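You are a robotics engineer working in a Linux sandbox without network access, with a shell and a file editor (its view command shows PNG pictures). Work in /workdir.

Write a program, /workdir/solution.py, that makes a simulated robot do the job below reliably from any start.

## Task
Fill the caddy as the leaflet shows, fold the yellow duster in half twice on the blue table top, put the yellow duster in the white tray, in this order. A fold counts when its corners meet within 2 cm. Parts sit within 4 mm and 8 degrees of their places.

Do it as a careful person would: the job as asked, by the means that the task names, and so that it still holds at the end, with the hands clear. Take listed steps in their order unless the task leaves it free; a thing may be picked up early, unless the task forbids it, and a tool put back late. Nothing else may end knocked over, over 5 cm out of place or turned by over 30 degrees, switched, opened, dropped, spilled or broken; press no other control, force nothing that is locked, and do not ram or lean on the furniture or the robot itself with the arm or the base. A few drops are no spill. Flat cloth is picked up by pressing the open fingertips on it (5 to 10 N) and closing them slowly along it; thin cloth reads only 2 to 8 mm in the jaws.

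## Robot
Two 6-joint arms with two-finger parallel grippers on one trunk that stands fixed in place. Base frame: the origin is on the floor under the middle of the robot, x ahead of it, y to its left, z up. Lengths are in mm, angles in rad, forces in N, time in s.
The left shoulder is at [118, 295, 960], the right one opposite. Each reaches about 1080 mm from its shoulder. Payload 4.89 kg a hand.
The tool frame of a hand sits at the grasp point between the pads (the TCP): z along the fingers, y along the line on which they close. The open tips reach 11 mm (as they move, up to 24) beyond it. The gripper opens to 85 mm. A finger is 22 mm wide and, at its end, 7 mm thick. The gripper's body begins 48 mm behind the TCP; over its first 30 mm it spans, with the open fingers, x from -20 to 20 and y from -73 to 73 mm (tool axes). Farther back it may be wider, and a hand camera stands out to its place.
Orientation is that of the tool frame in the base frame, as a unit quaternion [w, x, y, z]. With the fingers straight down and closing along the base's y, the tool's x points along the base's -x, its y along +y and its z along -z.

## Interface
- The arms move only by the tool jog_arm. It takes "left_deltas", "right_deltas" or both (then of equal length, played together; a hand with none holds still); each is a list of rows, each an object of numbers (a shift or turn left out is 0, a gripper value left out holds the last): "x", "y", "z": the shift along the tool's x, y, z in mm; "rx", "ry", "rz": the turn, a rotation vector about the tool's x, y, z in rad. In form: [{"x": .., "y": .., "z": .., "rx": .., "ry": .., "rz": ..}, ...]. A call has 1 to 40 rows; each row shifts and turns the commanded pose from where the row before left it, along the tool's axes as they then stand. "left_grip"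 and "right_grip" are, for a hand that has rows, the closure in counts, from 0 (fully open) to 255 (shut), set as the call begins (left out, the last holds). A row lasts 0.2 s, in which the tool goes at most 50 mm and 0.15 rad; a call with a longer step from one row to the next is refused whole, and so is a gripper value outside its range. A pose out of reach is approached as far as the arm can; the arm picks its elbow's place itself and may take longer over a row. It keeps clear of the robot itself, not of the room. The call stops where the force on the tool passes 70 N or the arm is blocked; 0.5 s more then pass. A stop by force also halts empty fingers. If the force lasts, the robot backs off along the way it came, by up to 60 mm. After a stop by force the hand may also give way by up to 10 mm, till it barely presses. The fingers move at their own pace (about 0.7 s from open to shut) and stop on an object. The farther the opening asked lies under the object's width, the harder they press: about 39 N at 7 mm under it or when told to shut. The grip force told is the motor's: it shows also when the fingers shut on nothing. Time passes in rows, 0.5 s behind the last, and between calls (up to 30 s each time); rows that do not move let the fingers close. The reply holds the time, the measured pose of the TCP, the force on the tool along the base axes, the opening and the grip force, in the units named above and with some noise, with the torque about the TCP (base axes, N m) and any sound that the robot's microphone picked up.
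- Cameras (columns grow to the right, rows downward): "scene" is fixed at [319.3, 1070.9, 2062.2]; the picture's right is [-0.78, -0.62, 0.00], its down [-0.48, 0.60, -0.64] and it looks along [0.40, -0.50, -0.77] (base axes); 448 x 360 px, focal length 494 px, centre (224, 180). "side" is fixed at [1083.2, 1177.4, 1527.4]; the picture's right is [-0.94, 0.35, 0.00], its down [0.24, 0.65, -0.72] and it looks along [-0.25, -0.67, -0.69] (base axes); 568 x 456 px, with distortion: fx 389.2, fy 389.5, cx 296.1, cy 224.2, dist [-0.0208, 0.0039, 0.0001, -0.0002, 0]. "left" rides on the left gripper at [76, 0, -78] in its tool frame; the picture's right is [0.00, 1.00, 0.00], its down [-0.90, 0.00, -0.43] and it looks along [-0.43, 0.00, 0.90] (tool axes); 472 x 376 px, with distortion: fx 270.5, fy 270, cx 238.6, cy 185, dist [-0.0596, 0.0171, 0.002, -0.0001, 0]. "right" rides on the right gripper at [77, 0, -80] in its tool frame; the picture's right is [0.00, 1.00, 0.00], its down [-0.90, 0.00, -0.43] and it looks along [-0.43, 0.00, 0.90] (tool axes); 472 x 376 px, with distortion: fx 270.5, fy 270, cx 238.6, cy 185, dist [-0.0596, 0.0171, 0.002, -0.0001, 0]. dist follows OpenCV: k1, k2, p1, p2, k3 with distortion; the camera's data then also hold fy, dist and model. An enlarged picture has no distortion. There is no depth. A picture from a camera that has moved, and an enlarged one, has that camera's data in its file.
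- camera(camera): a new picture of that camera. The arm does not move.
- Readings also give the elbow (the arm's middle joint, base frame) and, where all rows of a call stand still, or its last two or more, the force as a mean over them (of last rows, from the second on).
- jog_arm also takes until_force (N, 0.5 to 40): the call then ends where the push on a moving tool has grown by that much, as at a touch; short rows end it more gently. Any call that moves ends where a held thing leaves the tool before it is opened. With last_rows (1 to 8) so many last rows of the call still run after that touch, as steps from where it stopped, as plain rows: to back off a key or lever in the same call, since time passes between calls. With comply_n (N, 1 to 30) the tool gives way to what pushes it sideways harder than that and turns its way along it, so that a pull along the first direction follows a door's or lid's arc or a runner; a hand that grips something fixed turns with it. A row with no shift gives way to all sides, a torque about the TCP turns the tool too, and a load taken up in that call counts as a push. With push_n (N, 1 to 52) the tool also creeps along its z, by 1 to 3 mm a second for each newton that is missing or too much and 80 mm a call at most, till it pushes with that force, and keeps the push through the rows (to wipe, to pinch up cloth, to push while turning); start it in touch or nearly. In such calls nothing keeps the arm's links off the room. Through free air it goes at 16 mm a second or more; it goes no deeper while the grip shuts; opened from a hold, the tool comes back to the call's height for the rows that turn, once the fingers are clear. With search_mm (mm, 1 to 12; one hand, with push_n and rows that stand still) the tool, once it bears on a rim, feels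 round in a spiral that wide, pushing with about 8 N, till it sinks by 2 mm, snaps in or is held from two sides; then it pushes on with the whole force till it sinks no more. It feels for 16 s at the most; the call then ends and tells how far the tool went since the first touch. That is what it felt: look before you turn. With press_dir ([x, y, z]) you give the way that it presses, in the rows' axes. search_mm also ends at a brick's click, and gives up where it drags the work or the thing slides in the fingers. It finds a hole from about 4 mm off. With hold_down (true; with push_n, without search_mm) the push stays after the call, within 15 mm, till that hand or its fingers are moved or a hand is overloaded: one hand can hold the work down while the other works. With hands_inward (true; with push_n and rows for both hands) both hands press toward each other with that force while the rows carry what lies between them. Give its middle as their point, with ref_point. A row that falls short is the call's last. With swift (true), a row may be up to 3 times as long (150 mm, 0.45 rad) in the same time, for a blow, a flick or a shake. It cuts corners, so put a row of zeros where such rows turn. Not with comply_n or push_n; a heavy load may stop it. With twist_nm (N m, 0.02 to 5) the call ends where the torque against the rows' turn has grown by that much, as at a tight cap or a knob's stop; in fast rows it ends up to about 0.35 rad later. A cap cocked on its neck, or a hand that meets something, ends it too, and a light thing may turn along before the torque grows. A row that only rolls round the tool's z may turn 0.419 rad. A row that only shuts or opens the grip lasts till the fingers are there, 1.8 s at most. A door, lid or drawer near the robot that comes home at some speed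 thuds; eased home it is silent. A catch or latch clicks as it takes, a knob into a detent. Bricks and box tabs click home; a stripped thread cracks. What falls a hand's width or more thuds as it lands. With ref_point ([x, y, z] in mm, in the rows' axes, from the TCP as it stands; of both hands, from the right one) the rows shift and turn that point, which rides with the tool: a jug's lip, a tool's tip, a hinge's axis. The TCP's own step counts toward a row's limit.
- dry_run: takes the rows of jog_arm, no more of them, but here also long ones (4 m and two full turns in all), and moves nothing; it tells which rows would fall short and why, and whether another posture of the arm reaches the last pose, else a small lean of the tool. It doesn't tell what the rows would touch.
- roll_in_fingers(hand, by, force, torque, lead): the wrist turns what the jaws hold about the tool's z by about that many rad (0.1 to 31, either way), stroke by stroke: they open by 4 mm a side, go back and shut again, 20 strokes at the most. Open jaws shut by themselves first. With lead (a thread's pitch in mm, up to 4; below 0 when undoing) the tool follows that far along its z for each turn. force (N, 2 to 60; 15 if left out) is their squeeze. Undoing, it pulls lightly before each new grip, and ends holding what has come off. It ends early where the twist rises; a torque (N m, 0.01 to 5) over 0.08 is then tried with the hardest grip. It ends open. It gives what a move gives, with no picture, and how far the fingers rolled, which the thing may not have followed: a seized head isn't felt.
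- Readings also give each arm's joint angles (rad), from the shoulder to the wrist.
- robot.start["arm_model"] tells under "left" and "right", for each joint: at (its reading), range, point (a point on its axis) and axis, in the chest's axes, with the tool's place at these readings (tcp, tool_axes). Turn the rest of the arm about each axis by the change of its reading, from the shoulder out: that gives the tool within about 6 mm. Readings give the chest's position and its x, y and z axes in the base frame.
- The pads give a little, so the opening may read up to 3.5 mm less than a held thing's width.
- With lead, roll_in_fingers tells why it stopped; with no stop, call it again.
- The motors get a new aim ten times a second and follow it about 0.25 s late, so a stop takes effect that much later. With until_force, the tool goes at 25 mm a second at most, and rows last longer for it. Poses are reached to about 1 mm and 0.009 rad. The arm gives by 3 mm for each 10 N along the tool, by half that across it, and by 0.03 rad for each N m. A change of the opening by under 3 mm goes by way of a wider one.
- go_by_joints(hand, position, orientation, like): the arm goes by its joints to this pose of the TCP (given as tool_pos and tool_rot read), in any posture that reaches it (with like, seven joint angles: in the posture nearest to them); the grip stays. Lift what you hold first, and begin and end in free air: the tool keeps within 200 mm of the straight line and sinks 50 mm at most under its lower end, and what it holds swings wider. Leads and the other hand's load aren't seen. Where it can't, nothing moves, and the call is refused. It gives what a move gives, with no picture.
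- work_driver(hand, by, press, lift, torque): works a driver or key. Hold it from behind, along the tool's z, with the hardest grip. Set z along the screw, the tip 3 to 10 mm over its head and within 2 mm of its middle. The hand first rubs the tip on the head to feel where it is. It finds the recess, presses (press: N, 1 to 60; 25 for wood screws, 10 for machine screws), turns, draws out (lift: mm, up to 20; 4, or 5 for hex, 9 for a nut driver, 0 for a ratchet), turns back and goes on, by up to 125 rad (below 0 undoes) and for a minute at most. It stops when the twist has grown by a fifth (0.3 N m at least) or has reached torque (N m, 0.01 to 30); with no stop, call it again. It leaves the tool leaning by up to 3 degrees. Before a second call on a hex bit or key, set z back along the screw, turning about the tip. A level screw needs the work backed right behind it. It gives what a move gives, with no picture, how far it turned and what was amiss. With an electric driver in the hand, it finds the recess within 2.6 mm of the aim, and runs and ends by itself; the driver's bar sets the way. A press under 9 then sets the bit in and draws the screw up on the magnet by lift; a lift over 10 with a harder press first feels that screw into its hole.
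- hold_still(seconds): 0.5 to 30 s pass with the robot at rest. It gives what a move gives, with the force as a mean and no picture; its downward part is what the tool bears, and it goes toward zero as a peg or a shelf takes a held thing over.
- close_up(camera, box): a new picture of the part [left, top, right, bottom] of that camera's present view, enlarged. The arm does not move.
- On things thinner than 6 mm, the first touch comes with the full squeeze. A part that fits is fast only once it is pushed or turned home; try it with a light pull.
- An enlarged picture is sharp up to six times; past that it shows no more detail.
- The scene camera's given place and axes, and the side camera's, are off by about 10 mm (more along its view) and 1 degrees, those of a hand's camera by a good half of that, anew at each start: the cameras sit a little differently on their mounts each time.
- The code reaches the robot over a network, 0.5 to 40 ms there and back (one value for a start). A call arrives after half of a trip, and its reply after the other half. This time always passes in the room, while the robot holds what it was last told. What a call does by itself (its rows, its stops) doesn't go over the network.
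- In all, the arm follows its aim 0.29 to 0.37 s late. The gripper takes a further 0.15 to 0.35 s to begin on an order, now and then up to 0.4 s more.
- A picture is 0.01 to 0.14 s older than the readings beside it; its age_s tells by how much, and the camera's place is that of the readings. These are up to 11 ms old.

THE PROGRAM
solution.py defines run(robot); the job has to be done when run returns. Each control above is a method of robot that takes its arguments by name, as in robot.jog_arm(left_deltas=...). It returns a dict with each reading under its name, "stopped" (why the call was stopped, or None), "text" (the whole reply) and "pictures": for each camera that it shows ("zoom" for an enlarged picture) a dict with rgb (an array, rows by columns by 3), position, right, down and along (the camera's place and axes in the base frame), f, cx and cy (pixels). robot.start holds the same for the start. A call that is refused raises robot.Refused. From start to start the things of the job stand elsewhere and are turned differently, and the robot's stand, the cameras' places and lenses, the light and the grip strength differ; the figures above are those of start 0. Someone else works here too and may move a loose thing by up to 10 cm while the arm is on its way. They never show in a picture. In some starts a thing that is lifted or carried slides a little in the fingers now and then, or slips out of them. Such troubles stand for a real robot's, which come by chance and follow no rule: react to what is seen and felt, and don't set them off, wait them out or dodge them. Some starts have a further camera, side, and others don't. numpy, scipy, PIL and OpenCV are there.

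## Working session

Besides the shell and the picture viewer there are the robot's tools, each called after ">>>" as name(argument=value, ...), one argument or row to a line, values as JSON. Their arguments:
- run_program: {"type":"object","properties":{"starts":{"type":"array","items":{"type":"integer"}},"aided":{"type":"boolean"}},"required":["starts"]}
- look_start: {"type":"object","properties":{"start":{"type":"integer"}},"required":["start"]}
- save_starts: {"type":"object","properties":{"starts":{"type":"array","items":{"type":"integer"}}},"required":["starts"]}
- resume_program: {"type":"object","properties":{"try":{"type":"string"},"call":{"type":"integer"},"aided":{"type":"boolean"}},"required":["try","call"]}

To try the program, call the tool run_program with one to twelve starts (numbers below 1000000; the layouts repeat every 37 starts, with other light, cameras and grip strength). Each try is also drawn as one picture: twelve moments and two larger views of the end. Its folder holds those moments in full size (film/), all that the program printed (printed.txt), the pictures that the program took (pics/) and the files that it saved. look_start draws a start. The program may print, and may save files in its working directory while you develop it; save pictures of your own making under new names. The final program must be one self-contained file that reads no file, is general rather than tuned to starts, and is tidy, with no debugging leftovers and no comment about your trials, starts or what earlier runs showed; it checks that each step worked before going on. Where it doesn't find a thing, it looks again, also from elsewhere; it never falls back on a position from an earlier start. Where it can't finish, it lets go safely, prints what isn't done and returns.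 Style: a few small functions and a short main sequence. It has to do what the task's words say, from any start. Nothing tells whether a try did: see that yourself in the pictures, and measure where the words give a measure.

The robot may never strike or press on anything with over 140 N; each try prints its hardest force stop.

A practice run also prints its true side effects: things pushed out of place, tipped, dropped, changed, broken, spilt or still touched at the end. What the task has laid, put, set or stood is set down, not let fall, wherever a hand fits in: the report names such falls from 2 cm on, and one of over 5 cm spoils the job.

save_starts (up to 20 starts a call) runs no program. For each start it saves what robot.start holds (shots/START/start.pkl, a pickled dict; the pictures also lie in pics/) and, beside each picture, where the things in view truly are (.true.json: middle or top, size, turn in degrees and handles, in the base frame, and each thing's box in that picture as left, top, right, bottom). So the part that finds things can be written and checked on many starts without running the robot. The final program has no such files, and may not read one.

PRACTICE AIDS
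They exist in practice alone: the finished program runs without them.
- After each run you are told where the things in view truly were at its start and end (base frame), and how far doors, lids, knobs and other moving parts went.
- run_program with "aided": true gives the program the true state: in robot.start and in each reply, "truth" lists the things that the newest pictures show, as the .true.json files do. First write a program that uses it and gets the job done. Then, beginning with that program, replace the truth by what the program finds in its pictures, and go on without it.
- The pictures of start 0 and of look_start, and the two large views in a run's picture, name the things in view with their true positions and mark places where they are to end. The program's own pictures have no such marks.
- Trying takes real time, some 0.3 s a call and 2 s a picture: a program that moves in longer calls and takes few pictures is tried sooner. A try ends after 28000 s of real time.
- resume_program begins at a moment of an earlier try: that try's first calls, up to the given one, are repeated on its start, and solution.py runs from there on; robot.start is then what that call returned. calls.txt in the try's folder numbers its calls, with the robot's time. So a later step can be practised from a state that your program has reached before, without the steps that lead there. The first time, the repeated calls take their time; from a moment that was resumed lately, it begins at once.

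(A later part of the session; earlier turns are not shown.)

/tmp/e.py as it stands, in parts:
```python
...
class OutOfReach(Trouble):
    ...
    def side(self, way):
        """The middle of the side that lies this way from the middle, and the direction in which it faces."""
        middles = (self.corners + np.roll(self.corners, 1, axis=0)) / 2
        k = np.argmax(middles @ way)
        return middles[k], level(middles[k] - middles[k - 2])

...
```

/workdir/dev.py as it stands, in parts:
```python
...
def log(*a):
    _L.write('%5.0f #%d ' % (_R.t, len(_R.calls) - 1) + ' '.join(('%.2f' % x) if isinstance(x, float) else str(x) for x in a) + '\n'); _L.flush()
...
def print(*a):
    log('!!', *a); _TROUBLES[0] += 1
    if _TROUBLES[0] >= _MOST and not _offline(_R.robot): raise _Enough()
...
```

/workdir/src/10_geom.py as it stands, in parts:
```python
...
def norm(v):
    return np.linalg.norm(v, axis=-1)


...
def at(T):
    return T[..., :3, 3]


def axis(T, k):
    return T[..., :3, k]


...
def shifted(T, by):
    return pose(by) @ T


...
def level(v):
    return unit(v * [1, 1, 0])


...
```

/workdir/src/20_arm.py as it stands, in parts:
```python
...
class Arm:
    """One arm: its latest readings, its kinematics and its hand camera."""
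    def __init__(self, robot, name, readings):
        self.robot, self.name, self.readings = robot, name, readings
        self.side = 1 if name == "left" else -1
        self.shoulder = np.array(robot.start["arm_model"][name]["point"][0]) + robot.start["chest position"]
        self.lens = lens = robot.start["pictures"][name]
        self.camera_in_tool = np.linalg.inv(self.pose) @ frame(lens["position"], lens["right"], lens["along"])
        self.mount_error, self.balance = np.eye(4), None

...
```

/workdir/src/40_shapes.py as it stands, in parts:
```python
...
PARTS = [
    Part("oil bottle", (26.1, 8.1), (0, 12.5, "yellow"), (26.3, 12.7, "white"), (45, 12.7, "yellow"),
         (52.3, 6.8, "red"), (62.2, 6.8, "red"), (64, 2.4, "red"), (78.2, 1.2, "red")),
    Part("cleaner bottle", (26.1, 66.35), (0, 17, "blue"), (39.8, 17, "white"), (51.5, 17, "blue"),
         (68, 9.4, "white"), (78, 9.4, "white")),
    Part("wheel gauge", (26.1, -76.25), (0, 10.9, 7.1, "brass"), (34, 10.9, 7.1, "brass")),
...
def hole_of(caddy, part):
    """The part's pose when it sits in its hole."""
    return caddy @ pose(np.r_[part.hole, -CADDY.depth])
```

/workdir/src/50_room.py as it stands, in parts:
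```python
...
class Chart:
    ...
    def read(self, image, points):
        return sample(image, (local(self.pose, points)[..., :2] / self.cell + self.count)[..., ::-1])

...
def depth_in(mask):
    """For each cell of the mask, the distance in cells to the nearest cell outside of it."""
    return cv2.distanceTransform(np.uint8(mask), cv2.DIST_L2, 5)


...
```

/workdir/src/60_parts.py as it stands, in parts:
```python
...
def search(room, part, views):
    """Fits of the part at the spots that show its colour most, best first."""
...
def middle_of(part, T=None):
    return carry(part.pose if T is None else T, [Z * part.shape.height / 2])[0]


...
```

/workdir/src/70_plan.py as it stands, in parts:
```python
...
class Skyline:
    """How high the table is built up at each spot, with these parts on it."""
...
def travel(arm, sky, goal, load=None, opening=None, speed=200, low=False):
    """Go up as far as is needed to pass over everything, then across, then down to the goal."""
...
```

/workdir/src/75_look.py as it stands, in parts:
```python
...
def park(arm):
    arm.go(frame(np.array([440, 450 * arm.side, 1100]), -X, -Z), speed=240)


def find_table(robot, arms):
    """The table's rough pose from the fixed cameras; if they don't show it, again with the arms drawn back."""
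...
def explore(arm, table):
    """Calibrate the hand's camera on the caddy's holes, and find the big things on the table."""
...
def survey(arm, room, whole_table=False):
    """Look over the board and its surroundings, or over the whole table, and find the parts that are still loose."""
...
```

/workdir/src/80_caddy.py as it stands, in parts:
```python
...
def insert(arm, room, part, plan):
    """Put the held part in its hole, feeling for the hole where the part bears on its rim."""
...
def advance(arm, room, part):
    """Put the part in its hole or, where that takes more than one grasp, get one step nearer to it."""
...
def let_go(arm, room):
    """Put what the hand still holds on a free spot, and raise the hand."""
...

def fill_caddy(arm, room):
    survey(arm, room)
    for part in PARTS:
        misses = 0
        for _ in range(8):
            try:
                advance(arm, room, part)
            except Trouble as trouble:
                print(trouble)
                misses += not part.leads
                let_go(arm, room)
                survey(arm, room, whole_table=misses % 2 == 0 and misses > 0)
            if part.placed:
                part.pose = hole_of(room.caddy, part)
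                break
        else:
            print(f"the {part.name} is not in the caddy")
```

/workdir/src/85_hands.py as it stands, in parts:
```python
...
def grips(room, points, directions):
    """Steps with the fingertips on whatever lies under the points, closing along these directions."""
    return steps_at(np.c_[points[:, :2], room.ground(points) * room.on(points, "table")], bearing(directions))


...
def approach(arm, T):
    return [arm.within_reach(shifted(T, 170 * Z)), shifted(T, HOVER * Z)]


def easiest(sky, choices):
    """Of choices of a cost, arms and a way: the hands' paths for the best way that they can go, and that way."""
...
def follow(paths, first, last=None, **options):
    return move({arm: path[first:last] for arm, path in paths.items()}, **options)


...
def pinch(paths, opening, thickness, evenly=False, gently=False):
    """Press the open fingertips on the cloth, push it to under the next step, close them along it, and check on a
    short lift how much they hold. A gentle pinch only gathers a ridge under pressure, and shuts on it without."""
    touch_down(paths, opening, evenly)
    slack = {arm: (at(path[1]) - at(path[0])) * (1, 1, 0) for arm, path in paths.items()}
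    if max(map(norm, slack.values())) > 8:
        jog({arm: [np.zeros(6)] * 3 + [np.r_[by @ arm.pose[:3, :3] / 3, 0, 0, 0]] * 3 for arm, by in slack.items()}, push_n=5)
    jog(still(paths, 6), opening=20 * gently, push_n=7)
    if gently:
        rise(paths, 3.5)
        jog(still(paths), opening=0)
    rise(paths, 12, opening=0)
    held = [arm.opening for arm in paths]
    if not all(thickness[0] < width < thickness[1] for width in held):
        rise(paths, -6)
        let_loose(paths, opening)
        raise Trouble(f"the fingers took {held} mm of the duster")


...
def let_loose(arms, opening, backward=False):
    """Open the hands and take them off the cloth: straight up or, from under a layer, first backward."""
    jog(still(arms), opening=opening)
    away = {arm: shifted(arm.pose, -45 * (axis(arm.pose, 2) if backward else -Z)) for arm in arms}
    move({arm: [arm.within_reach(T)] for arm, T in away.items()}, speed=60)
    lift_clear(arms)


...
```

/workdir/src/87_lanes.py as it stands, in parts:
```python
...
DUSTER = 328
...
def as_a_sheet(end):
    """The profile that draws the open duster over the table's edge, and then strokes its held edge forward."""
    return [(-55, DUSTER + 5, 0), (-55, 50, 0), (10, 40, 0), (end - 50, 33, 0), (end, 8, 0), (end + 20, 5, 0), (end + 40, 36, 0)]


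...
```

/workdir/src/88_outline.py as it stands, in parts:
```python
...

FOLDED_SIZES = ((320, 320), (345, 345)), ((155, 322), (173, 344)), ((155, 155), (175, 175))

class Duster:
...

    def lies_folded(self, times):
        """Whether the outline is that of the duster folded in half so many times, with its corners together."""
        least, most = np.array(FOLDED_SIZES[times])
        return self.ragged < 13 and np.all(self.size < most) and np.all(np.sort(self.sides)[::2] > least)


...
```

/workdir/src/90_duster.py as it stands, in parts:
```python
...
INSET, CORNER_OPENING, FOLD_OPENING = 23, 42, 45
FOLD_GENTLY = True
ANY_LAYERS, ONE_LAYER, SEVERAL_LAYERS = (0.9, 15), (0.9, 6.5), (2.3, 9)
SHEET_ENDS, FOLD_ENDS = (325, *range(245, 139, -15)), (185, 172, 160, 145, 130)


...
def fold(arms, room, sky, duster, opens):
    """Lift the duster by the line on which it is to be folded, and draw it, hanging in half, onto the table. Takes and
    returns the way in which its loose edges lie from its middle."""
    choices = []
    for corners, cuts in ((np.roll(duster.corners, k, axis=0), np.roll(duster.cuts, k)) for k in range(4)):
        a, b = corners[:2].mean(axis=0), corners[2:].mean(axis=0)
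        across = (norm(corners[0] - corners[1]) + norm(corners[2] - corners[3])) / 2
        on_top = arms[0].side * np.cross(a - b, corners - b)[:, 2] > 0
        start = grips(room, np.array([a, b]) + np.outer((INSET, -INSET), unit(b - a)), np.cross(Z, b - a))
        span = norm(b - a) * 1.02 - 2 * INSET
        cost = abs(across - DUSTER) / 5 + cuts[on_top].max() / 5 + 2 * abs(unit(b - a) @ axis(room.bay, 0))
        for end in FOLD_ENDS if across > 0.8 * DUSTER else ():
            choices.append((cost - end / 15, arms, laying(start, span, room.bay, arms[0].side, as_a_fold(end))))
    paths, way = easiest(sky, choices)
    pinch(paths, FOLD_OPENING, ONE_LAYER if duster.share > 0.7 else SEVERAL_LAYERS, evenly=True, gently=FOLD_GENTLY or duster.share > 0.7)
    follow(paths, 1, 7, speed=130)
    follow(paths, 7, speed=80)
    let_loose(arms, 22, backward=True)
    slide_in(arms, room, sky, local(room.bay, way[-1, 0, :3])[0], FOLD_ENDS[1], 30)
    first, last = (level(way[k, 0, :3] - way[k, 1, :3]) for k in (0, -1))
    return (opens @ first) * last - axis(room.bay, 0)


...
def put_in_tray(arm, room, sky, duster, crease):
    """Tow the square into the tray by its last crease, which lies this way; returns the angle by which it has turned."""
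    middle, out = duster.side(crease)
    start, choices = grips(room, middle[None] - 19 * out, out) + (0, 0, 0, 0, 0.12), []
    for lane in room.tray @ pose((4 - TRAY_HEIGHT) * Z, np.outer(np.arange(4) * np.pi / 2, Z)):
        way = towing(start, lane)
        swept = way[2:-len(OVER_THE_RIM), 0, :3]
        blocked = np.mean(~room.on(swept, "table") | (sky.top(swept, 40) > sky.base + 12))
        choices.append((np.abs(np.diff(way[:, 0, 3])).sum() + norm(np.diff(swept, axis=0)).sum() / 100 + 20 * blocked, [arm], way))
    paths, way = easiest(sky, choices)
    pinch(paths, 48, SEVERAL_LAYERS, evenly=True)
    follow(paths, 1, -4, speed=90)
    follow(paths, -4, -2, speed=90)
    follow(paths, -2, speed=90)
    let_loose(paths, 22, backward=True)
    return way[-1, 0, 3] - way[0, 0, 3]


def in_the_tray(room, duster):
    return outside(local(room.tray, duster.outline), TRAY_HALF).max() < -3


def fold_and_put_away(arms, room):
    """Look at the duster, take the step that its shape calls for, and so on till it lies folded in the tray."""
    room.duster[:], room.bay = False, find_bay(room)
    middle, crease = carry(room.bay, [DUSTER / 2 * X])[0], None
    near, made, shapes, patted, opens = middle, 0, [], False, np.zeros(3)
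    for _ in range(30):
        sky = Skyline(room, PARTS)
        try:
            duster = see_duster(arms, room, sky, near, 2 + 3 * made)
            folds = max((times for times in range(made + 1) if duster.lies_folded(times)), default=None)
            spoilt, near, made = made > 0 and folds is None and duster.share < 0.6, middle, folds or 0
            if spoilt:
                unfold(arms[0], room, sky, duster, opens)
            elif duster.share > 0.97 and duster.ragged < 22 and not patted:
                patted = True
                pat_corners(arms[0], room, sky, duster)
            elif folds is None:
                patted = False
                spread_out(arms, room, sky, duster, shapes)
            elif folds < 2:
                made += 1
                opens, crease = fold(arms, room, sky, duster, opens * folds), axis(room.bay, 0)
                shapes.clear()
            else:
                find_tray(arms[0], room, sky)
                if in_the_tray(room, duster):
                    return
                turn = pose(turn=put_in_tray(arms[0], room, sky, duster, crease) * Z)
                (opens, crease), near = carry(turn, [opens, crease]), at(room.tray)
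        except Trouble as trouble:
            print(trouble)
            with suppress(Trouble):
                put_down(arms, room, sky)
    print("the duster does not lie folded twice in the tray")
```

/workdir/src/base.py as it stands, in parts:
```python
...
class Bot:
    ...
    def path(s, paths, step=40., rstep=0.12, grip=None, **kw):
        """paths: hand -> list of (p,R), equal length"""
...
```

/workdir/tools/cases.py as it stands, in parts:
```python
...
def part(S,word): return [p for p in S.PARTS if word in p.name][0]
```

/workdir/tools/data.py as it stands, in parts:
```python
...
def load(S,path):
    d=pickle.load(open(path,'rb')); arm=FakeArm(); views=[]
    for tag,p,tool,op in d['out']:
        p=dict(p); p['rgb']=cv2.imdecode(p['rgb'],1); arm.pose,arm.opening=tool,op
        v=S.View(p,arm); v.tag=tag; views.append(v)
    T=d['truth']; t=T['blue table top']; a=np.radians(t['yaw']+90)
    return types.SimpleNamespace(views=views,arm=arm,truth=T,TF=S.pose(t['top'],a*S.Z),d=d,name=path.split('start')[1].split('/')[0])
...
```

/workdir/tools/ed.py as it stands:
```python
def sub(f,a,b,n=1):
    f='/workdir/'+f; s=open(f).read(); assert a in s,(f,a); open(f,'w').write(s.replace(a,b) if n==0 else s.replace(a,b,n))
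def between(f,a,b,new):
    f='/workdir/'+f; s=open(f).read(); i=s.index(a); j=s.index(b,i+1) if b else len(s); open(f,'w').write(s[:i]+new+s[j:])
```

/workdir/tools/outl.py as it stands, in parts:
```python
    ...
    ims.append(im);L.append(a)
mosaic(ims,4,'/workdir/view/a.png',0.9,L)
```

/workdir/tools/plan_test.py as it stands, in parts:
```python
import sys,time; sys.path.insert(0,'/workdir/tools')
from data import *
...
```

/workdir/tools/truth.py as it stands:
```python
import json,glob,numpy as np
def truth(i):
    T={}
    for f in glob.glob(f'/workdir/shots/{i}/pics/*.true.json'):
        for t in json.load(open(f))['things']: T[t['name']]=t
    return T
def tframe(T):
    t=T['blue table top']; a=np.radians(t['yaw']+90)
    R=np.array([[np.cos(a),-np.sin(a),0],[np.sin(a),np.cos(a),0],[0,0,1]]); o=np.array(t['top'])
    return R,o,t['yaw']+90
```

```bash
cd /workdir; cat > /tmp/t10.py <<'E'
import sys,json,glob; sys.path.insert(0,'tools')
from truth import *
import numpy as np, cv2
ims=[]
for i in (0,33,13,32,8,2,16,19,29,1,11,30,35,27,31,23,36,4):
    T=truth(i); R,o,_=tframe(T)
    f=sorted(glob.glob(f'shots/{i}/pics/*scene.png'))[0]
    g=glob.glob(f'shots/{i}/pics/*side.png')
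    best=None
    for f in [f]+g:
        c=json.load(open(f[:-4]+'.json')); im=cv2.imread(f)
        xs,ys=np.meshgrid(np.arange(-320,20,1.4),np.arange(180,-200,-1.4)); P=np.stack([xs,ys,0*xs+15],-1)@R.T+o-c['position']
        z=P@np.array(c['along']); u=c['cx']+c['f']*(P@np.array(c['right']))/z; v=c['cy']+c['f']*(P@np.array(c['down']))/z
        w=cv2.remap(im,np.float32(u),np.float32(v),cv2.INTER_CUBIC)
        s=((w[...,2].astype(int)-w[...,0])>80).sum()
        if best is None or s>best[0]: best=(s,w)
    w=best[1]
    for n,t in T.items():
        if n.split()[-1] in('bottle','tube','gauge','pot','block','brush'):
            p=(np.array(t['centre'])-o)@R; cv2.circle(w,(int((p[0]+320)/1.4),int((180-p[1])/1.4)),3,(255,0,255),-1)
    cv2.putText(w,str(i),(3,20),0,0.7,(0,0,255),2); ims.append(w)
cv2.imwrite('view/a.png',np.vstack([np.hstack(ims[k:k+6]) for k in (0,6,12)]))
E
python3 /tmp/t10.py; cat src/60_parts.py src/20_arm.py
```

```text
# ---------------------------------------------------------------- finding the parts

RESTING = pose(turn=np.pi / 2 * np.array([0 * Z, Y, 2 * X, X]))
ANY_WAY, FLAT = (4, 4, 4, 0.15, 0.15, 0.15), (4, 4, 4, 0, 0, 0.15)
PLAINEST_FIRST = ("blue", "pink", "yellow", "black", "orange", "white", "brass")
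DICE = np.random.default_rng(0)


def agreement(shape, poses, views, count=300):
    """For each pose, how much the pictures' colours speak for the shape being there; about 1 at best."""
    points, total = np.float32(carry(poses, shape.skin[:count])), 0
    for view in views:
        sight = np.einsum("nij,ni->nj", poses[:, :3, :3], unit(at(view.camera) - at(poses)))
        facing, pixels = np.maximum(sight @ shape.normals[:count].T, 0), view.project(points)
        for colour in set(shape.colours):
            own = shape.colours[:count] == colour
            total = total + dot(facing[:, own], sample(view.evidence[colour], pixels[:, own]))
    return total * 4 / count / len(views)


def laid_down(room, shape, middles, turns):
    """Poses of the shape with these middles and turns that touch the ground, and how far their low sides gape."""
    poses = pose(middles) @ turns @ pose(-Z * shape.height / 2)
    points = carry(poses, np.r_[shape.corners[::4 if shape.round else 1], shape.skin[:40]])
    gaps = np.sort(points[..., 2] - room.ground(points), axis=1)
    poses[:, 2, 3] -= gaps[:, 0]
    return poses, gaps[:, 7] - gaps[:, 0]


def likely_poses(room, shape, views, spots):
    """For each way of lying or standing, the pose near one of the spots that the colours speak for most."""
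    for rest in RESTING[:3 if shape.round else 4]:
        middles, count = spots[DICE.integers(len(spots), size=1200)], 40
        turns = pose(turn=DICE.uniform(-np.pi, np.pi, (len(middles), 1)) * Z) @ rest
        for spread in (1, 0.7, 0.5, 0.3, 0.15, 0):
            poses, gapes = laid_down(room, shape, middles, turns)
            scores = agreement(shape, poses, views, count) - 0.01 * gapes
            best = np.argsort(-scores)[np.arange(200) % int(4 + 26 * spread)]
            jitter = spread * DICE.normal(size=(len(best), 6)) * (np.arange(len(best)) >= 30)[:, None]
            middles = middles[best] + 6 * jitter[:, :3]
            turns, count = pose(turn=jitter[:, 3:] * [0.15, 0.15, 0.4]) @ turns[best], 150
        yield poses[scores.argmax()]


def squared(shape, T):
    """The nearest pose in which the shape stands or lies flat, about the same middle."""
    up = T[2, :3].copy()
    flat = up * [1, 1, 0] if shape.round and abs(up[2]) < 0.7 else up * (np.abs(up) == np.abs(up).max())
    return T @ pose(Z * shape.height / 2, np.cross(unit(flat), up)) @ pose(-Z * shape.height / 2)


def fitted(room, shape, T, views, flat=False):
    """The pose fitted to the edges, after a score for it and the share of edges found."""
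    T, freedom = (squared(shape, T), FLAT) if flat else (T, ANY_WAY)
    T, edges = fit_edges(shape, T, views, (6, 4, 3, 2, 1.5), freedom, ground=room.ground)
    points = carry(T, np.r_[shape.corners, shape.skin[:200]])
    afloat = np.min(points[:, 2] - room.ground(points))
    likely = (0.6 + 0.4 * np.exp(-(afloat / 4) ** 2)) * (0.85 if shape.ends_differ and T[2, 2] < -0.5 else 1)
    return likely * (1.07 if flat else 1) * edges * max(agreement(shape, T[None], views)[0], 0) ** 0.2, edges, T


def best_fit(room, shape, views, poses, retries):
    """The best fit of the shape from these poses, and from shaken and reversed copies of the best so far."""
    best = max((fitted(room, shape, T, views, flat) for T in poses for flat in (False, True)), key=lambda fit: fit[0])
    for k in range(retries):
        turn = pose(turn=DICE.normal(size=3) * 0.15) @ shifted(best[2], -at(best[2])) @ pose(turn=np.pi * X * (k % 5 == 0))
        middle = carry(best[2], [Z * shape.height / 2]) + DICE.normal(size=3) * 2.5
        fit = fitted(room, shape, laid_down(room, shape, middle, turn)[0][0], views, k % 2)
        best = max(best, fit, key=lambda fit: fit[0])
    return best


def search(room, part, views):
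    """Fits of the part at the spots that show its colour most, best first."""
    chart, fits = Chart(room.table, TABLE_HALF + 15, 3), []
    chart.points[..., 2] = room.ground(chart.points) + 14
    share, seen = chart.share(views, lambda view: view.evidence[part.shape.colours[0]])
    share = ndimage.gaussian_filter(np.maximum(share, 0) * np.minimum(seen, 2), 5 / chart.cell)
    share[room.chart.read(depth_in(~room.clutter), chart.points) < 3] = 0
    while len(fits) < 5 and share.max() > 0.12 and all(fit[0] < 0.33 for fit in fits):
        peak = chart.points[np.unravel_index(share.argmax(), share.shape)]
        distance = norm(chart.points - peak)
        seeing = [view for view in views if sample(view.clear, view.project(peak[None]))[0] > 0] or views
        poses = likely_poses(room, part.shape, seeing, chart.points[distance < 10 + part.shape.height / 3])
        fits.append(best_fit(room, part.shape, seeing, poses, 2))
        share[np.minimum(distance, norm(chart.points - middle_of(part, fits[-1][2])) - 5) < 30] = 0
    return sorted(fits, key=lambda fit: -fit[0])


def middle_of(part, T=None):
    return carry(part.pose if T is None else T, [Z * part.shape.height / 2])[0]


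def explain(view, part):
    """Let the part's pixels no longer speak for or against other parts."""
    pixels = view.outline(carry(part.pose, part.shape.corners), 1)
    for image in view.evidence.values():
        image[pixels] = 0
# ---------------------------------------------------------------- arms

UPPER_ARM, FOREARM, WRIST_OFFSET, WRIST_LINK, TOOL_LENGTH = 425, 392, 134, 100, 242
REACH = 803
MOST_ROLL = 2.95
FULLY_OPEN = 85


def finger_tip(opening):
    """How far the fingers reach beyond the TCP."""
    return 24 - 13 * (opening / FULLY_OPEN) ** 2.7


def finger_points(opening):
    """Points on the skin of the two fingers and their links (2 x n x 3), in the tool frame."""
    tip, pad = finger_tip(opening), opening / 2
    cuts = np.array([(tip, pad, pad + 7, 11), (tip - 7, pad, pad + 13, 11), (tip - 37, pad, pad + 17, 11),
                     (tip - 47, 0.8 * pad + 2, pad + 31, 19), (-48, 0, 52 + 0.5 * pad, 20), (-90, 0, 63 + 0.2 * pad, 20)])
    cuts = np.concatenate([np.linspace(a, b, n) for a, b, n in zip(cuts, cuts[1:], (2, 5, 3, 4, 4))])
    across, along = np.array([(a, b) for a, b in grid([-1, -0.5, 0, 0.5, 1], [0, 0.33, 0.67, 1]) if abs(a) == 1 or b % 1 == 0]).T
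    z, inner, outer, half = cuts.T[..., None]
    finger = np.stack(np.broadcast_arrays(half * across, inner + along * (outer - inner), z), axis=-1).reshape(-1, 3)
    return np.array([finger, finger * [1, -1, 1]])


HAND_BODY = np.concatenate([
    grid(np.linspace(66, 98, 3), [-14, 0, 14], [-118, -100, -80]),
    grid([-54, -36, 40], [-17, 0, 17], [-124, -103, -82]),
    [np.r_[40 * heading(a)[:2], z] for a, z in grid(np.arange(12) * np.pi / 6, np.arange(-230, -90, 19))]])


class Arm:
    """One arm: its latest readings, its kinematics and its hand camera."""

    def __init__(self, robot, name, readings):
        self.robot, self.name, self.readings = robot, name, readings
        self.side = 1 if name == "left" else -1
        self.shoulder = np.array(robot.start["arm_model"][name]["point"][0]) + robot.start["chest position"]
        self.lens = lens = robot.start["pictures"][name]
        self.camera_in_tool = np.linalg.inv(self.pose) @ frame(lens["position"], lens["right"], lens["along"])
        self.mount_error, self.balance = np.eye(4), None

    @property
    def pose(self):
        return pose(self.readings[self.name + "_tool_pos"],
                    Rotation.from_quat(np.roll(self.readings[self.name + "_tool_rot"], -1)).as_rotvec())

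    @property
    def opening(self):
        return self.readings[self.name + "_grip_width"]

    @property
    def holds(self):
        return self.readings[self.name + "_gripper_force"] > 10 and self.opening > 0.3

    @property
    def force(self):
        return np.array(self.readings[self.name + "_ft_force"])

    @property
    def torque(self):
        return np.array(self.readings[self.name + "_ft_torque"])

    def wrist(self, tcp, z):
        """Normal of the arm's plane, direction of the last wrist link, and that link's inner end."""
        centre = tcp - TOOL_LENGTH * z - self.shoulder
        swing = bearing(centre) + self.side * np.arcsin(np.minimum(1, WRIST_OFFSET / norm(centre[..., :2])))
        normal = heading(swing + np.pi / 2)
        link = unit(np.cross(z, normal))
        return normal, link, centre - WRIST_LINK * link + self.side * WRIST_OFFSET * normal

    def roll(self, T):
        _, link, _ = self.wrist(at(T), axis(T, 2))
        return np.arctan2(dot(axis(T, 2), np.cross(link, axis(T, 0))), -dot(link, axis(T, 0)))

    def rolled(self, tcp, z, roll):
        """The tool pose with this position, finger direction and angle of the last joint."""
        _, link, _ = self.wrist(tcp, z)
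        return frame(tcp, np.sin(roll)[..., None] * np.cross(z, link) - np.cos(roll)[..., None] * link, z)

    def reaches(self, T):
        normal, _, inner = self.wrist(at(T), axis(T, 2))
        outward = dot(inner, np.cross(normal, Z))
        return (norm(inner) < REACH) & (outward > 120) & (np.abs(self.roll(T)) < MOST_ROLL)

    def links(self, T):
        """Centres of balls of about 50 mm radius that fill the wrist and the forearm."""
        normal, link, inner = self.wrist(at(T), axis(T, 2))
        span = np.minimum(norm(inner), UPPER_ARM + FOREARM - 1)[..., None]
        ahead = (UPPER_ARM ** 2 - FOREARM ** 2 + span ** 2) / (2 * span)
        elbow = ahead * unit(inner) + np.sqrt(UPPER_ARM ** 2 - ahead ** 2) * np.cross(unit(inner), normal)
        joint = inner - self.side * WRIST_OFFSET * normal
        balls = [joint + s * link for s in (0, 50, 100)] + [inner + self.side * s * normal for s in (-80, -35, 15)]
        balls += [inner + t * (elbow - inner) for t in np.linspace(0.12, 1, 8)]
        return np.stack(balls, axis=-2) + self.shoulder

    def between(self, A, B, count):
        """Poses from A to B on a straight line, with the last joint turning evenly within its range."""
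        t = np.arange(1, count + 1) / count
        blend = lambda a, b: a + np.multiply.outer(t, b - a)
        return self.rolled(blend(at(A), at(B)), unit(blend(axis(A, 2), axis(B, 2))), blend(self.roll(A), self.roll(B)))

    def rows_needed(self, A, B, speed):
        turns = Rotation.from_matrix(np.r_[[A], self.between(A, B, 20)][:, :3, :3])
        fastest = 20 * (turns[:-1].inv() * turns[1:]).magnitude().max()
        return int(max(norm(at(B) - at(A)) / (0.2 * speed), fastest / 0.135)) + 1

    def within_reach(self, T):
        """The pose, drawn toward the shoulder as far as it takes to reach it."""
        poses = shifted(T, np.outer(np.arange(0, 200, 5), level(self.shoulder - at(T))))
        return poses[np.argmax(self.reaches(poses))]

    def go(self, *path, **options):
        return move({self: path}, **options)

    def settle_at(self, T, **options):
        """Go to T and trim away what is left of the error."""
        for _ in range(3):
            self.go(T, **options)
            error = step_between(self.pose, T)
            if norm(error[:3]) < 0.6 and norm(error[3:]) < 0.007:
                break

    def grip(self, opening, **options):
        jog({self: [np.zeros(6)] * options.pop("rows", 1)}, opening=opening, **options)


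def as_deltas(rows, first=0):
    """Up to 40 rows of each arm, in the form that the robot takes."""
    return {arm.name + "_deltas": [dict(zip(("x", "y", "z", "rx", "ry", "rz"), map(float, step)))
                                   for step in steps[first:first + 40]] for arm, steps in rows.items()}


def jog(rows, opening=None, **options):
    """Play rows of steps on one or both arms. True if the call ended at a touch that was asked for."""
    first = next(iter(rows))
    for start in range(0, len(rows[first]), 40):
        grips = {arm.name + "_grip": int(np.clip(255 - 3 * opening, 0, 255)) for arm in rows} if opening is not None else {}
        try:
            first.readings.update(first.robot.jog_arm(**as_deltas(rows, start), **(grips if start == 0 else {}), **options))
        except first.robot.Refused as refusal:
            raise Trouble(f"a move was refused: {refusal}")
        stop = first.readings["stopped"]
        if stop and "as much as was asked" not in stop and ("search_mm" not in options or "left the tool" in stop):
            raise Trouble(f"a move {stop}")
        if stop:
            return True
    return False


def rows_along(paths, speed=None):
    """Rows that take one or both arms through equally many poses in step: at this speed, or else three to a pose."""
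    trail = {arm: [arm.pose] for arm in paths}
    for goals in zip(*paths.values()):
        count = max(arm.rows_needed(trail[arm][-1], goal, speed) for arm, goal in zip(paths, goals)) if speed else 3
        for arm, goal in zip(paths, goals):
            trail[arm] += list(arm.between(trail[arm][-1], goal, count))
    return {arm: [step_between(A, B) for A, B in zip(poses, poses[1:])] for arm, poses in trail.items()}


def move(paths, speed=200, **options):
    rows = rows_along(paths, speed)
    if "until_force" not in options:
        rows = {arm: r + [np.zeros(6)] for arm, r in rows.items()}
    touched = jog(rows, **options)
    if not touched and any(norm(at(arm.pose) - at(path[-1])) > 20 for arm, path in paths.items()):
        raise Trouble("a move fell short")
    return touched


def can_move(paths):
    """Whether the robot's own dry run finds the paths free."""
    robot = next(iter(paths)).robot
    try:
        return "fall short" not in robot.dry_run(**as_deltas(rows_along(paths)))["text"]
    except robot.Refused:
        return False
```

View /workdir/view/a.png

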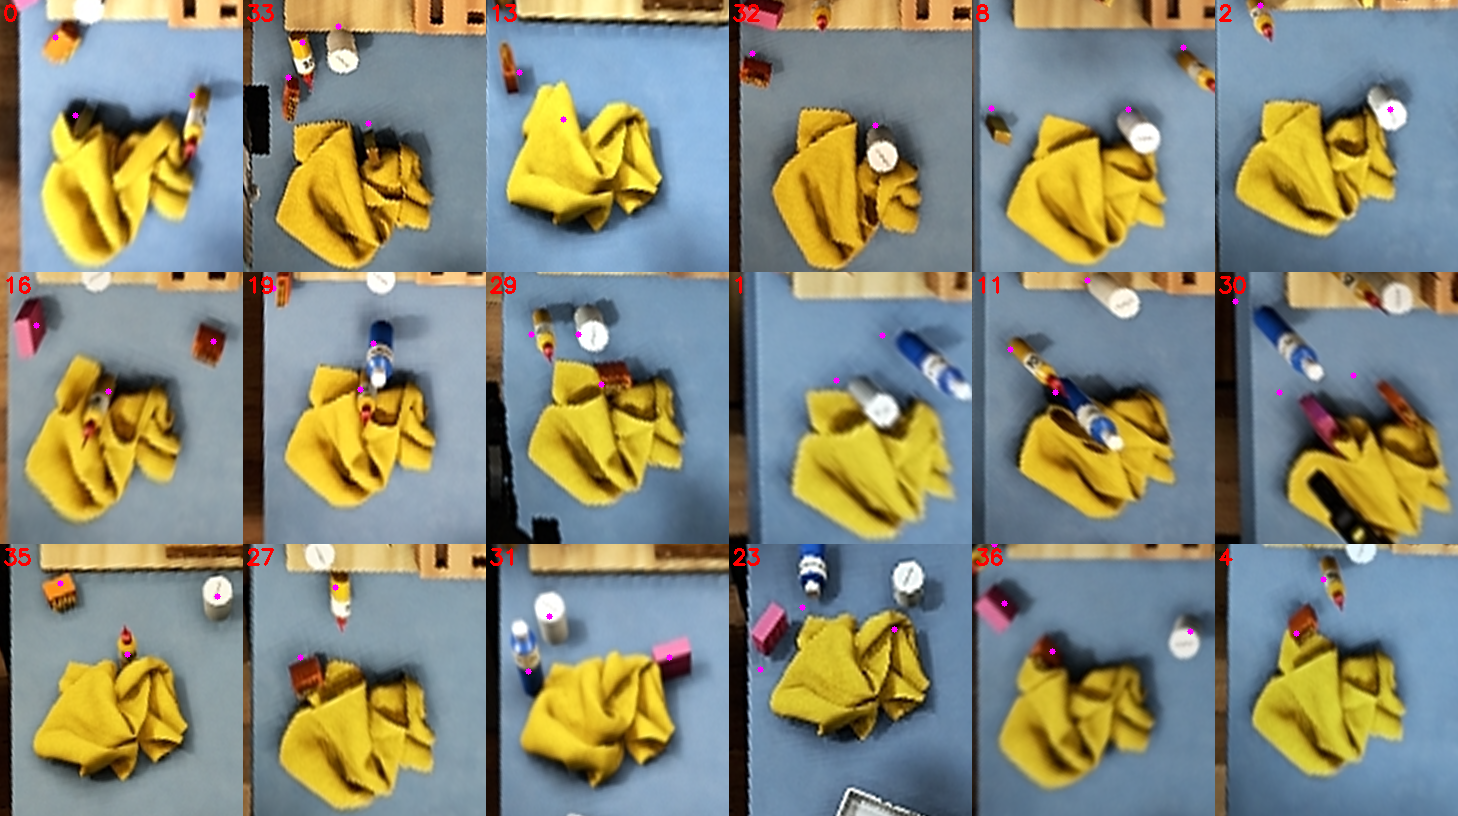

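```bash
cd /workdir; cat > /tmp/t11.py <<'E'
import glob,re,numpy as np
for d in sorted(glob.glob('runs/04[89]_*')+glob.glob('runs/050_*')):
    try: L=open(d+'/log.txt').read().split('\n')
    except: continue
    prev=None; w=None; way=None
    for l in L:
        if ' way fold' in l: way=l
        if re.search(r'#\d+  w ',l): w=l.split(' w ')[1]
        if ' SEE ' in l:
            sh=float(l.split('SEE ')[1][:4])
            if way and prev and w:
                ps=float(prev.split('SEE ')[1][:4])
                m=re.findall(r'(-?\d+),(-?\d+),(-?\d+)',l); C=np.array(m,float)[:4]
                if ps<0.6:
                    sp=max(np.linalg.norm(a[:2]-b[:2]) for a in C for b in C)
                    print('F2',d[5:],way.split('fold ')[1][:2],'w',w,'|',re.search(r'GAPS.*',prev).group(0) if 'GAPS' in prev else '', '| xy %d'%sp, l.split('SEE ')[1])
            prev=l; way=None; w=None
E
python3 /tmp/t11.py | cut -c1-230
```

```text
F2 049_start10 lr w 3.8/20 3.7/19 | GAPS 16 31  | xy 23 0.27 [170. 176.] [169 174 168 174] cuts [3 6 0 3] rag 5  F2 [-271,-105,12 -274,-121,3 -274,-124,2 -268,-101,1] SPREAD 23 
F2 049_start12 rl w 2.9/20 4.4/22 | GAPS 7 14  | xy 10 0.26 [167. 168.] [164 166 167 168] cuts [1 1 3 2] rag 3  F2 [-275,58,1 -278,60,1 -275,57,17 -268,58,1] SPREAD 17 
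F2 049_start15 lr w 3.2/34 6.4/22 | GAPS 6 13  | xy 25 0.26 [166. 174.] [173 163 168 164] cuts [7 4 2 4] rag 6  F2 [-265,-121,6 -262,-97,13 -280,-115,9 -278,-111,1] SPREAD 25 
F2 049_start18 rl w 3.0/20 2.7/7 | GAPS 5 16  | xy 18 0.26 [169. 172.] [164 169 168 171] cuts [3 1 6 2] rag 6  F2 [-264,61,5 -279,50,2 -279,56,4 -267,58,22] SPREAD 24 
F2 049_start22 lr w 3.3/5 4.9/20 | GAPS 4 5  | xy 14 0.27 [170. 178.] [171 162 167 181] cuts [ 6  1  8 10] rag 9  F2 [-274,-108,7 -270,-109,11 -266,-120,1 -270,-121,2] SPREAD 15 
F2 049_start28 rl w 2.9/39 3.0/14 | GAPS 5 10  | xy 101 0.30 [200. 211.] [176 218 196 170] cuts [ 3 15 55  3] rag 54  [-246,73,2 -312,1,0 -315,-2,5 -274,44,2] GAPS 6 40 
F2 049_start34 lr w 3.8/24 3.6/24 | GAPS 10 35  | xy 25 0.26 [175. 178.] [166 161 179 173] cuts [ 7  1 12  6] rag 12  F2 [-275,44,1 -263,22,1 -264,47,9 -275,42,3] SPREAD 26 
F2 049_start4 rl w 3.2/23 3.1/4 | GAPS 7 8  | xy 89 0.30 [192. 211.] [159 226 200 170] cuts [ 0  0 64  5] rag 64  [-317,-9,1 -315,-8,2 -265,59,2 -258,58,1] SPREAD 89 
F2 049_start6 rl w 3.1/25 3.7/24 | GAPS 8 13  | xy 13 0.26 [169. 169.] [162 168 168 167] cuts [1 2 7 6] rag 7  F2 [-275,63,3 -272,63,1 -262,68,1 -266,60,14] SPREAD 16 
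F2 049_start7 lr w 3.4/32 4.0/32 | GAPS 5 19  | xy 14 0.26 [168. 171.] [169 163 166 167] cuts [1 3 0 4] rag 4  F2 [-268,-126,1 -261,-121,24 -271,-131,5 -271,-127,2] SPREAD 24 
F2 050_start15 lr w 3.0/35 4.1/34 | GAPS 2 11  | xy 19 0.26 [171. 173.] [171 163 167 174] cuts [5 4 0 8] rag 7  F2 [-269,-117,9 -272,-109,15 -275,-121,15 -258,-123,20] SPREAD 20 
F2 050_start20 lr w 3.2/38 4.5/38 | GAPS 3 8  | xy 9 0.26 [169. 171.] [168 166 171 168] cuts [3 1 5 4] rag 5  F2 [-263,-106,11 -254,-103,2 -255,-107,3 -261,-104,2] SPREAD 13 
F2 050_start28 rl w 3.2/38 3.6/39 | GAPS 2 5  | xy 71 0.28 [178. 198.] [167 183 212 165] cuts [ 1  0 52  4] rag 52  [-277,48,3 -276,49,1 -221,87,6 -277,43,5] SPREAD 71 
F2 050_start34 lr w 4.5/24 3.2/24 | GAPS 11 12  | xy 14 0.26 [167. 172.] [168 164 171 164] cuts [1 3 4 1] rag 3  F2 [-274,51,7 -262,49,10 -260,50,2 -272,49,4] SPREAD 14 
F2 050_start4 rl w 2.9/23 4.2/6 | GAPS 5 5  | xy 30 0.26 [169. 181.] [165 165 183 167] cuts [8 0 9 5] rag 8  [-269,52,2 -284,26,12 -278,32,8 -277,48,2] SPREAD 31 
F2 050_start7 lr w 4.2/32 6.2/4 | GAPS 3 4  | xy 25 0.25 [166. 172.] [163 166 165 168] cuts [ 1  3 11  4] rag 11  F2 [-266,61,7 -257,62,4 -275,50,2 -279,50,10] SPREAD 25 
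```

```bash
cd /workdir; grep -h -A1 "way fold" runs/049_*/log.txt runs/050_*/log.txt | grep -v "^--" | paste - - | grep -E "\[-125,(2|3|-8|-9)[0-9] " | sed -e 's/ *[0-9]* #[0-9]* *//g' | cut -c1-150; cat src/30_view.py | sed -n 60,113p; cat mk.sh tools/rd.sh tools/ed.py
```

```text
way fold lr [-134,-33 -261,-31] [-125,33 -125,-97] lean [[22, 27], [14, 26]]	w 3.8/20 3.7/19
way fold rl [-135,-26 -251,-24] [-125,-84 -125,36] lean [[22, 27], [14, 30]]	w 2.9/20 4.4/22
way fold lr [-137,-33 -254,-35] [-125,28 -125,-92] lean [[22, 27], [14, 26]]	w 3.2/34 6.4/22
way fold rl [-135,-34 -253,-35] [-125,-93 -125,29] lean [[22, 27], [14, 30]]	w 3.0/20 2.7/7
way fold lr [-133,-39 -251,-38] [-125,24 -125,-96] lean [[14, 26], [22, 22]]	w 3.3/5 4.9/20
way fold rl [-135,-33 -253,-32] [-125,-92 -125,28] lean [[22, 33], [14, 29]]	w 2.9/39 3.0/14
way fold lr [-263,-33 -143,-33] [-125,30 -125,-94] lean [[29, 27], [7, 31]]	w 3.8/24 3.6/24
way fold rl [-135,-35 -252,-34] [-125,-92 -125,28] lean [[22, 27], [14, 30]]	w 3.2/23 3.1/4
way fold lr [-135,-38 -251,-37] [-125,24 -125,-96] lean [[22, 31], [14, 27]]	w 3.4/32 4.0/32
way fold lr [-135,-34 -253,-34] [-125,29 -125,-93] lean [[22, 27], [14, 26]]	w 3.0/35 4.1/34
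way fold lr [-136,-27 -253,-24] [-125,36 -125,-84] lean [[22, 33], [14, 14]]	!! the fingers took [2.3, 4.0] mm of the duster
way fold lr [-135,-29 -251,-25] [-125,36 -125,-84] lean [[22, 31], [14, 14]]	w 3.2/38 4.5/38
way fold rl [-132,-34 -248,-29] [-125,-92 -125,28] lean [[22, 33], [14, 29]]	w 3.2/38 3.6/39
way fold lr [-254,-31 -136,-30] [-125,29 -125,-93] lean [[37, 27], [7, 31]]	!! the fingers took [4.3, 2.1] mm of the duster
way fold lr [-251,-29 -135,-31] [-125,28 -125,-92] lean [[37, 27], [7, 31]]	w 4.5/24 3.2/24
way fold rl [-136,-33 -253,-32] [-125,-92 -125,28] lean [[22, 27], [14, 30]]	w 2.9/23 4.2/6
way fold lr [-251,-39 -134,-39] [-125,24 -125,-96] lean [[37, 27], [7, 31]]	w 4.2/32 6.2/4
    def on_plane(self, pixels, height):
        """Where the pixels' rays meet the level plane at this height."""
        rays = np.insert((pixels - self.centre) / self.f, 2, 1, axis=-1) @ self.camera[:3, :3].T
        return at(self.camera) + rays * (height - at(self.camera)[2]) / rays[..., 2:]

    def pixel_size(self, point):
        return norm(point - at(self.camera)) / self.f

    def outline(self, points, margin=0):
        """The pixels within the points' convex outline, grown by a margin in pixels."""
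        mask = np.zeros(self.rgb.shape[:2], np.uint8)
        hull = cv2.convexHull(np.clip(self.project(points), -9999, 9999).round().astype(np.int32))
        cv2.fillConvexPoly(mask, hull, 1)
        return cv2.distanceTransform(1 - mask, cv2.DIST_L2, 3) <= margin

    def without(self, solids):
        """The same picture, with the outlines of these solids left out."""
        view = copy.copy(self)
        for corners in solids:
            view.clear = view.clear * ~self.outline(corners, 1)
        return view


def sample(image, pixels):
    """The image's values at fractional pixels; zero outside of it."""
    flat = np.clip(pixels, -9, 9999).reshape(-1, 2).astype(np.float32)
    padded = np.resize(flat, (len(flat) // 1024 + 1, 1024, 2))
    values = cv2.remap(np.asarray(image, np.float32), padded, None, cv2.INTER_LINEAR)
    return values.reshape((-1,) + image.shape[2:])[:len(flat)].reshape(pixels.shape[:-1] + image.shape[2:])


def snap(arm, target=None, width=None):
    """A picture from the hand camera; with a target, enlarged to about this width round it."""
    arm.readings.update(arm.robot.hold_still(seconds=0.5))
    if target is None:
        return View(arm.robot.camera(camera=arm.name)["pictures"][arm.name], arm)
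    lens = arm.lens
    camera = arm.pose @ arm.camera_in_tool @ arm.mount_error
    p, size = local(camera, target), np.array(lens["rgb"].shape[1::-1])
    middle = np.array([lens["cx"], lens["cy"]]) + lens["f"] * p[:2] / p[2]
    half = size * np.clip(lens["f"] * width / p[2] / size[1], 1 / 6, 1) / 2
    middle = np.clip(middle, half, size - half)
    box = np.clip(np.r_[middle - half, middle + half], 0, np.r_[size, size])
    return View(arm.robot.close_up(camera=arm.name, box=box.tolist())["pictures"]["zoom"], arm)


def sight_pose(eye, target, yaw):
    """The tool pose that has the camera at eye and the target clear of the fingers in its picture."""
    upright = frame(np.zeros(3), -heading(np.float64(yaw)), -Z)
    now, wanted = upright[:3, :3] @ CLEAR_SIGHT, unit(target - eye)
    swing = unit(np.cross(now, wanted)) * np.arccos(np.clip(now @ wanted, -1, 1))
    return pose(eye, swing) @ upright @ pose(-CAMERA_AT)


#!/bin/bash
cd /workdir; cat "$@" > solution.py; python3 -m py_compile solution.py
#!/bin/bash
# rd.sh batch starts... : short cloth logs
b=$1; shift
for s in "$@"; do echo "== $s"; bash tools/lg.sh runs/${b}_start$s | grep -v "moved\|end, cpu\|^$\| span\| lev" | sed 's/lay_as_//; s/^ *[0-9]* #/#/; s/lean.*//; s/ way / /' | awk '/ w [0-9]/{sub(/^#[0-9]* /,""); printf " %s",$0; next} {printf "\n%s",$0} END{print ""}' | sed '/^$/d' | cut -c1-150; done
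def sub(f,a,b,n=1):
    f='/workdir/'+f; s=open(f).read(); assert a in s,(f,a); open(f,'w').write(s.replace(a,b) if n==0 else s.replace(a,b,n))
def between(f,a,b,new):
    f='/workdir/'+f; s=open(f).read(); i=s.index(a); j=s.index(b,i+1) if b else len(s); open(f,'w').write(s[:i]+new+s[j:])
```

```bash
cd /workdir; mkdir -p old/v050; cp src/*.py old/v050/
cat > /tmp/e1.py <<'E'
import sys; sys.path.insert(0,'/workdir/tools')
from ed import *
f='src/90_duster.py'
sub(f,"FOLD_GENTLY = True\nANY_LAYERS, ONE_LAYER, SEVERAL_LAYERS = (0.9, 15), (0.9, 6.5), (2.3, 9)\nSHEET_ENDS, FOLD_ENDS = (325, *range(245, 139, -15)), (185, 172, 160, 145, 130)\n",
"""SHEET_ENDS, FOLD_ENDS = (325, 245, 230, 215, 200, 185, 170), (185, 172, 160, 145, 130)
MOST_STEPS, STEPS_OF_AN_ATTEMPT = 36, 11

# Least and most that the jaws should read; on the strip, the hand at the loose edges holds more than that at the crease
ANY_LAYERS, ONE_LAYER, TWO_LAYERS, FOUR_LAYERS = (0.9, 30), (0.9, 6.5), ((2.5, 3.65), 5.5), (2.3, 9)
""")
sub(f,"ONE_LAYER if duster.share > 0.7 else SEVERAL_LAYERS, evenly=True, gently=FOLD_GENTLY or duster.share > 0.7)","ONE_LAYER if duster.share > 0.7 else TWO_LAYERS, evenly=True, gently=True)")
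sub(f,"pinch(paths, 48, SEVERAL_LAYERS, evenly=True)\n    follow(paths, 1, -4, speed=90)\n    follow(paths, -4, -2, speed=90)\n    follow(paths, -2, speed=90)\n","pinch(paths, 48, FOUR_LAYERS, evenly=True)\n    follow(paths, 1, speed=90)\n")
sub(f,"    for _ in range(30):\n        sky = Skyline(room, PARTS)\n","    for step in range(MOST_STEPS):\n        sky, slack = Skyline(room, PARTS), 8 * (step + STEPS_OF_AN_ATTEMPT > MOST_STEPS)\n")
sub(f,"if duster.lies_folded(times)), default=None)","if duster.lies_folded(times, slack)), default=None)")
sub(f,"""                if in_the_tray(room, duster):
                    return
""","""                if in_the_tray(room, duster):
                    return [] if duster.lies_folded(2) else ["the duster's corners may not meet"]
""")
sub(f,'''    print("the duster does not lie folded twice in the tray")''','''    return ["the duster does not lie folded twice in the tray"]''')
sub(f,'and so on till it lies folded in the tray."""','and so on till it lies folded in the tray;\n    returns what is not done."""')
f='src/88_outline.py'
sub(f,"((155, 322), (173, 344))","((155, 285), (173, 344))")
sub(f,"((155, 155), (175, 175))","((155, 155), (176, 176))")
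sub(f,"def lies_folded(self, times):","def lies_folded(self, times, slack=0):")
sub(f,"return self.ragged < 13 and np.all(self.size < most) and np.all(np.sort(self.sides)[::2] > least)","return self.ragged < 13 + slack and np.all(self.size < most + slack) and np.all(np.sort(self.sides)[::2] > least - slack)")
f='src/85_hands.py'
sub(f,"""    held = [arm.opening for arm in paths]
    if not all(thickness[0] < width < thickness[1] for width in held):""","""    held = np.sort([arm.opening for arm in paths])
    if not np.all((thickness[0] < held) & (held < thickness[1])):""")
f='src/87_lanes.py'
sub(f,"""    return [(-55, DUSTER + 5, 0), (-55, 50, 0), (10, 40, 0), (end - 50, 33, 0), (end, 8, 0), (end + 20, 5, 0), (end + 40, 36, 0)]""",
"""    stroke = 20 if end > 180 else 5
    return [(x, z, 0) for x, z in ((-55, DUSTER + 5), (-55, 50), (10, 40), (end - 50, 33), (end, 8),
                                   (end + stroke, 5), (end + 2 * stroke, 36))]""")
f='src/80_caddy.py'
between(f,"def fill_caddy(arm, room):",None,'''def beside_duster(room, part):
    return part.pose is not None and room.chart.cell * room.chart.read(depth_in(~room.duster), middle_of(part)[None])[0] < 45


def shift_duster(arm, room):
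    """Take the crumpled duster by its middle and set it down farther from the board, off what it touches or hides."""
    middle = room.chart.points[room.duster].mean(axis=0)
    away = level(middle - at(room.board))
    start = grips(room, (middle + 15 * away)[None], np.cross(Z, away))
    way = [start + np.r_[by * away + z * Z, 0, 0] for by, z in ((0, 0), (0, 80), (95, 70), (80, 15))]
    room.duster = np.zeros_like(room.duster)
    sky = Skyline(room, PARTS)
    paths, _ = easiest(sky, [(0, [arm], way)])
    travel(arm, sky, approach(arm, paths[arm][0])[0])
    pinch(paths, 70, ANY_LAYERS)
    follow(paths, 1, speed=90)
    let_loose([arm], 70)


def fill_hole(arm, room, part):
    """Work at the part till it sits in its hole; after each mishap, clear the hand and look over the table anew."""
    misses = 0
    for _ in range(10):
        try:
            advance(arm, room, part)
        except Trouble as trouble:
            print(trouble)
            misses = 0 if part.leads else misses + 1
            with suppress(Trouble):
                let_go(arm, room)
                if room.duster.any() and (misses in (2, 4) or beside_duster(room, part)):
                    shift_duster(arm, room)
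            with suppress(Trouble):
                survey(arm, room, whole_table=misses % 2 == 1)
        if part.placed or misses > 5:
            break
    if part.placed:
        part.pose = hole_of(room.caddy, part)
    return part.placed


def fill_caddy(arm, room):
    """Put the parts in their holes in the leaflet's order; returns what is not done."""
    with suppress(Trouble):
        survey(arm, room)
    return [f"the {part.name} is not in the caddy" for part in PARTS if not fill_hole(arm, room, part)]
''')
open('/workdir/src/99_main.py','w').write('''

# ---------------------------------------------------------------- the job

def find_room(robot, arms):
    """Find the table, put the nearer arm first and park the other, and let the nearer one look round."""
    table = find_table(robot, arms)
    arms.sort(key=lambda arm: norm(arm.shoulder - at(table)))
    park(arms[1])
    with suppress(Trouble):
        return explore(arms[0], table)
    arms[0].mount_error = np.eye(4)
    return explore(arms[0], shifted(table, -40 * axis(table, 0)))


def run(robot):
    readings = dict(robot.start)
    arms = [Arm(robot, name, readings) for name in ("left", "right")]
    try:
        room = find_room(robot, arms)
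    except Trouble as trouble:
        print(f"Not done: all of the job, as {trouble}")
        return
    not_done = fill_caddy(arms[0], room)
    not_done += fold_and_put_away(arms, room)
    for arm in arms:
        with suppress(Trouble):
            park(arm)
    print("Not done: " + "; ".join(not_done) if not_done else "Done")
''')
E
python3 /tmp/e1.py; sed -n 1,30p src/10_geom.py; grep -n "PARTS =" -A12 src/40_shapes.py; grep -n "def depth_in" -A4 src/50_room.py; cat tools/lg.sh
```

```text
"""Fill the track care caddy, fold the yellow duster twice and lay it in the white tray.

Lengths are in mm. A pose is a 4 x 4 matrix; most helpers also take stacks of poses.
"""
import copy
from contextlib import suppress
from itertools import permutations, product
from types import SimpleNamespace

import cv2
import numpy as np
from scipy import linalg, ndimage
from scipy.interpolate import BPoly
from scipy.spatial import cKDTree
from scipy.spatial.transform import Rotation

X, Y, Z = np.eye(3)


class Trouble(Exception):
    """A step did not work out."""


class OutOfReach(Trouble):
    """No way was found to take a step, and nothing has moved."""


# ---------------------------------------------------------------- geometry

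def norm(v):
138:PARTS = [
139-    Part("oil bottle", (26.1, 8.1), (0, 12.5, "yellow"), (26.3, 12.7, "white"), (45, 12.7, "yellow"),
140-         (52.3, 6.8, "red"), (62.2, 6.8, "red"), (64, 2.4, "red"), (78.2, 1.2, "red")),
141-    Part("cleaner bottle", (26.1, 66.35), (0, 17, "blue"), (39.8, 17, "white"), (51.5, 17, "blue"),
142-         (68, 9.4, "white"), (78, 9.4, "white")),
143-    Part("wheel gauge", (26.1, -76.25), (0, 10.9, 7.1, "brass"), (34, 10.9, 7.1, "brass")),
144-    Part("graphite tube", (26.1, -34.05), (0, 9.5, "black"), (38, 9.7, "white"), (56.8, 9.7, "black"),
145-         (64.6, 5.3, "black"), (74, 5.3, "black"), (76, 2.4, "black"), (90, 1.2, "black")),
146-    Part("grease pot", (-27.1, 66.4), (0, 19, "white"), (24, 19, "white"), (24.1, 20, "white"), (33.7, 20, "white")),
147-    Part("wheel brush", (-27.1, -64.15), (0, 8, 20, "orange"), (26.1, 8, 20, "orange"), (26.1, 5.5, 17.5, "bristle"),
148-         (36, 5.5, 17.5, "bristle")),
149-    Part("abrasive block", (-27.1, 4.1), (0, 10, 25, "pink"), (32, 10, 25, "pink")),
150-]
80:def depth_in(mask):
81-    """For each cell of the mask, the distance in cells to the nearest cell outside of it."""
82-    return cv2.distanceTransform(np.uint8(mask), cv2.DIST_L2, 5)
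83-
84-
#!/bin/bash
# lg.sh dir : cloth lines of a log
grep -v "inspect\|seated\|lowered\|hold \|plan \|caddy\|room\|survey\|sank" $1/log.txt | sed 's/array//g; s/  */ /g' | tr -d '\n' | sed 's/\( *[0-9]* #[0-9]*\)/\n\1/g'; echo
```

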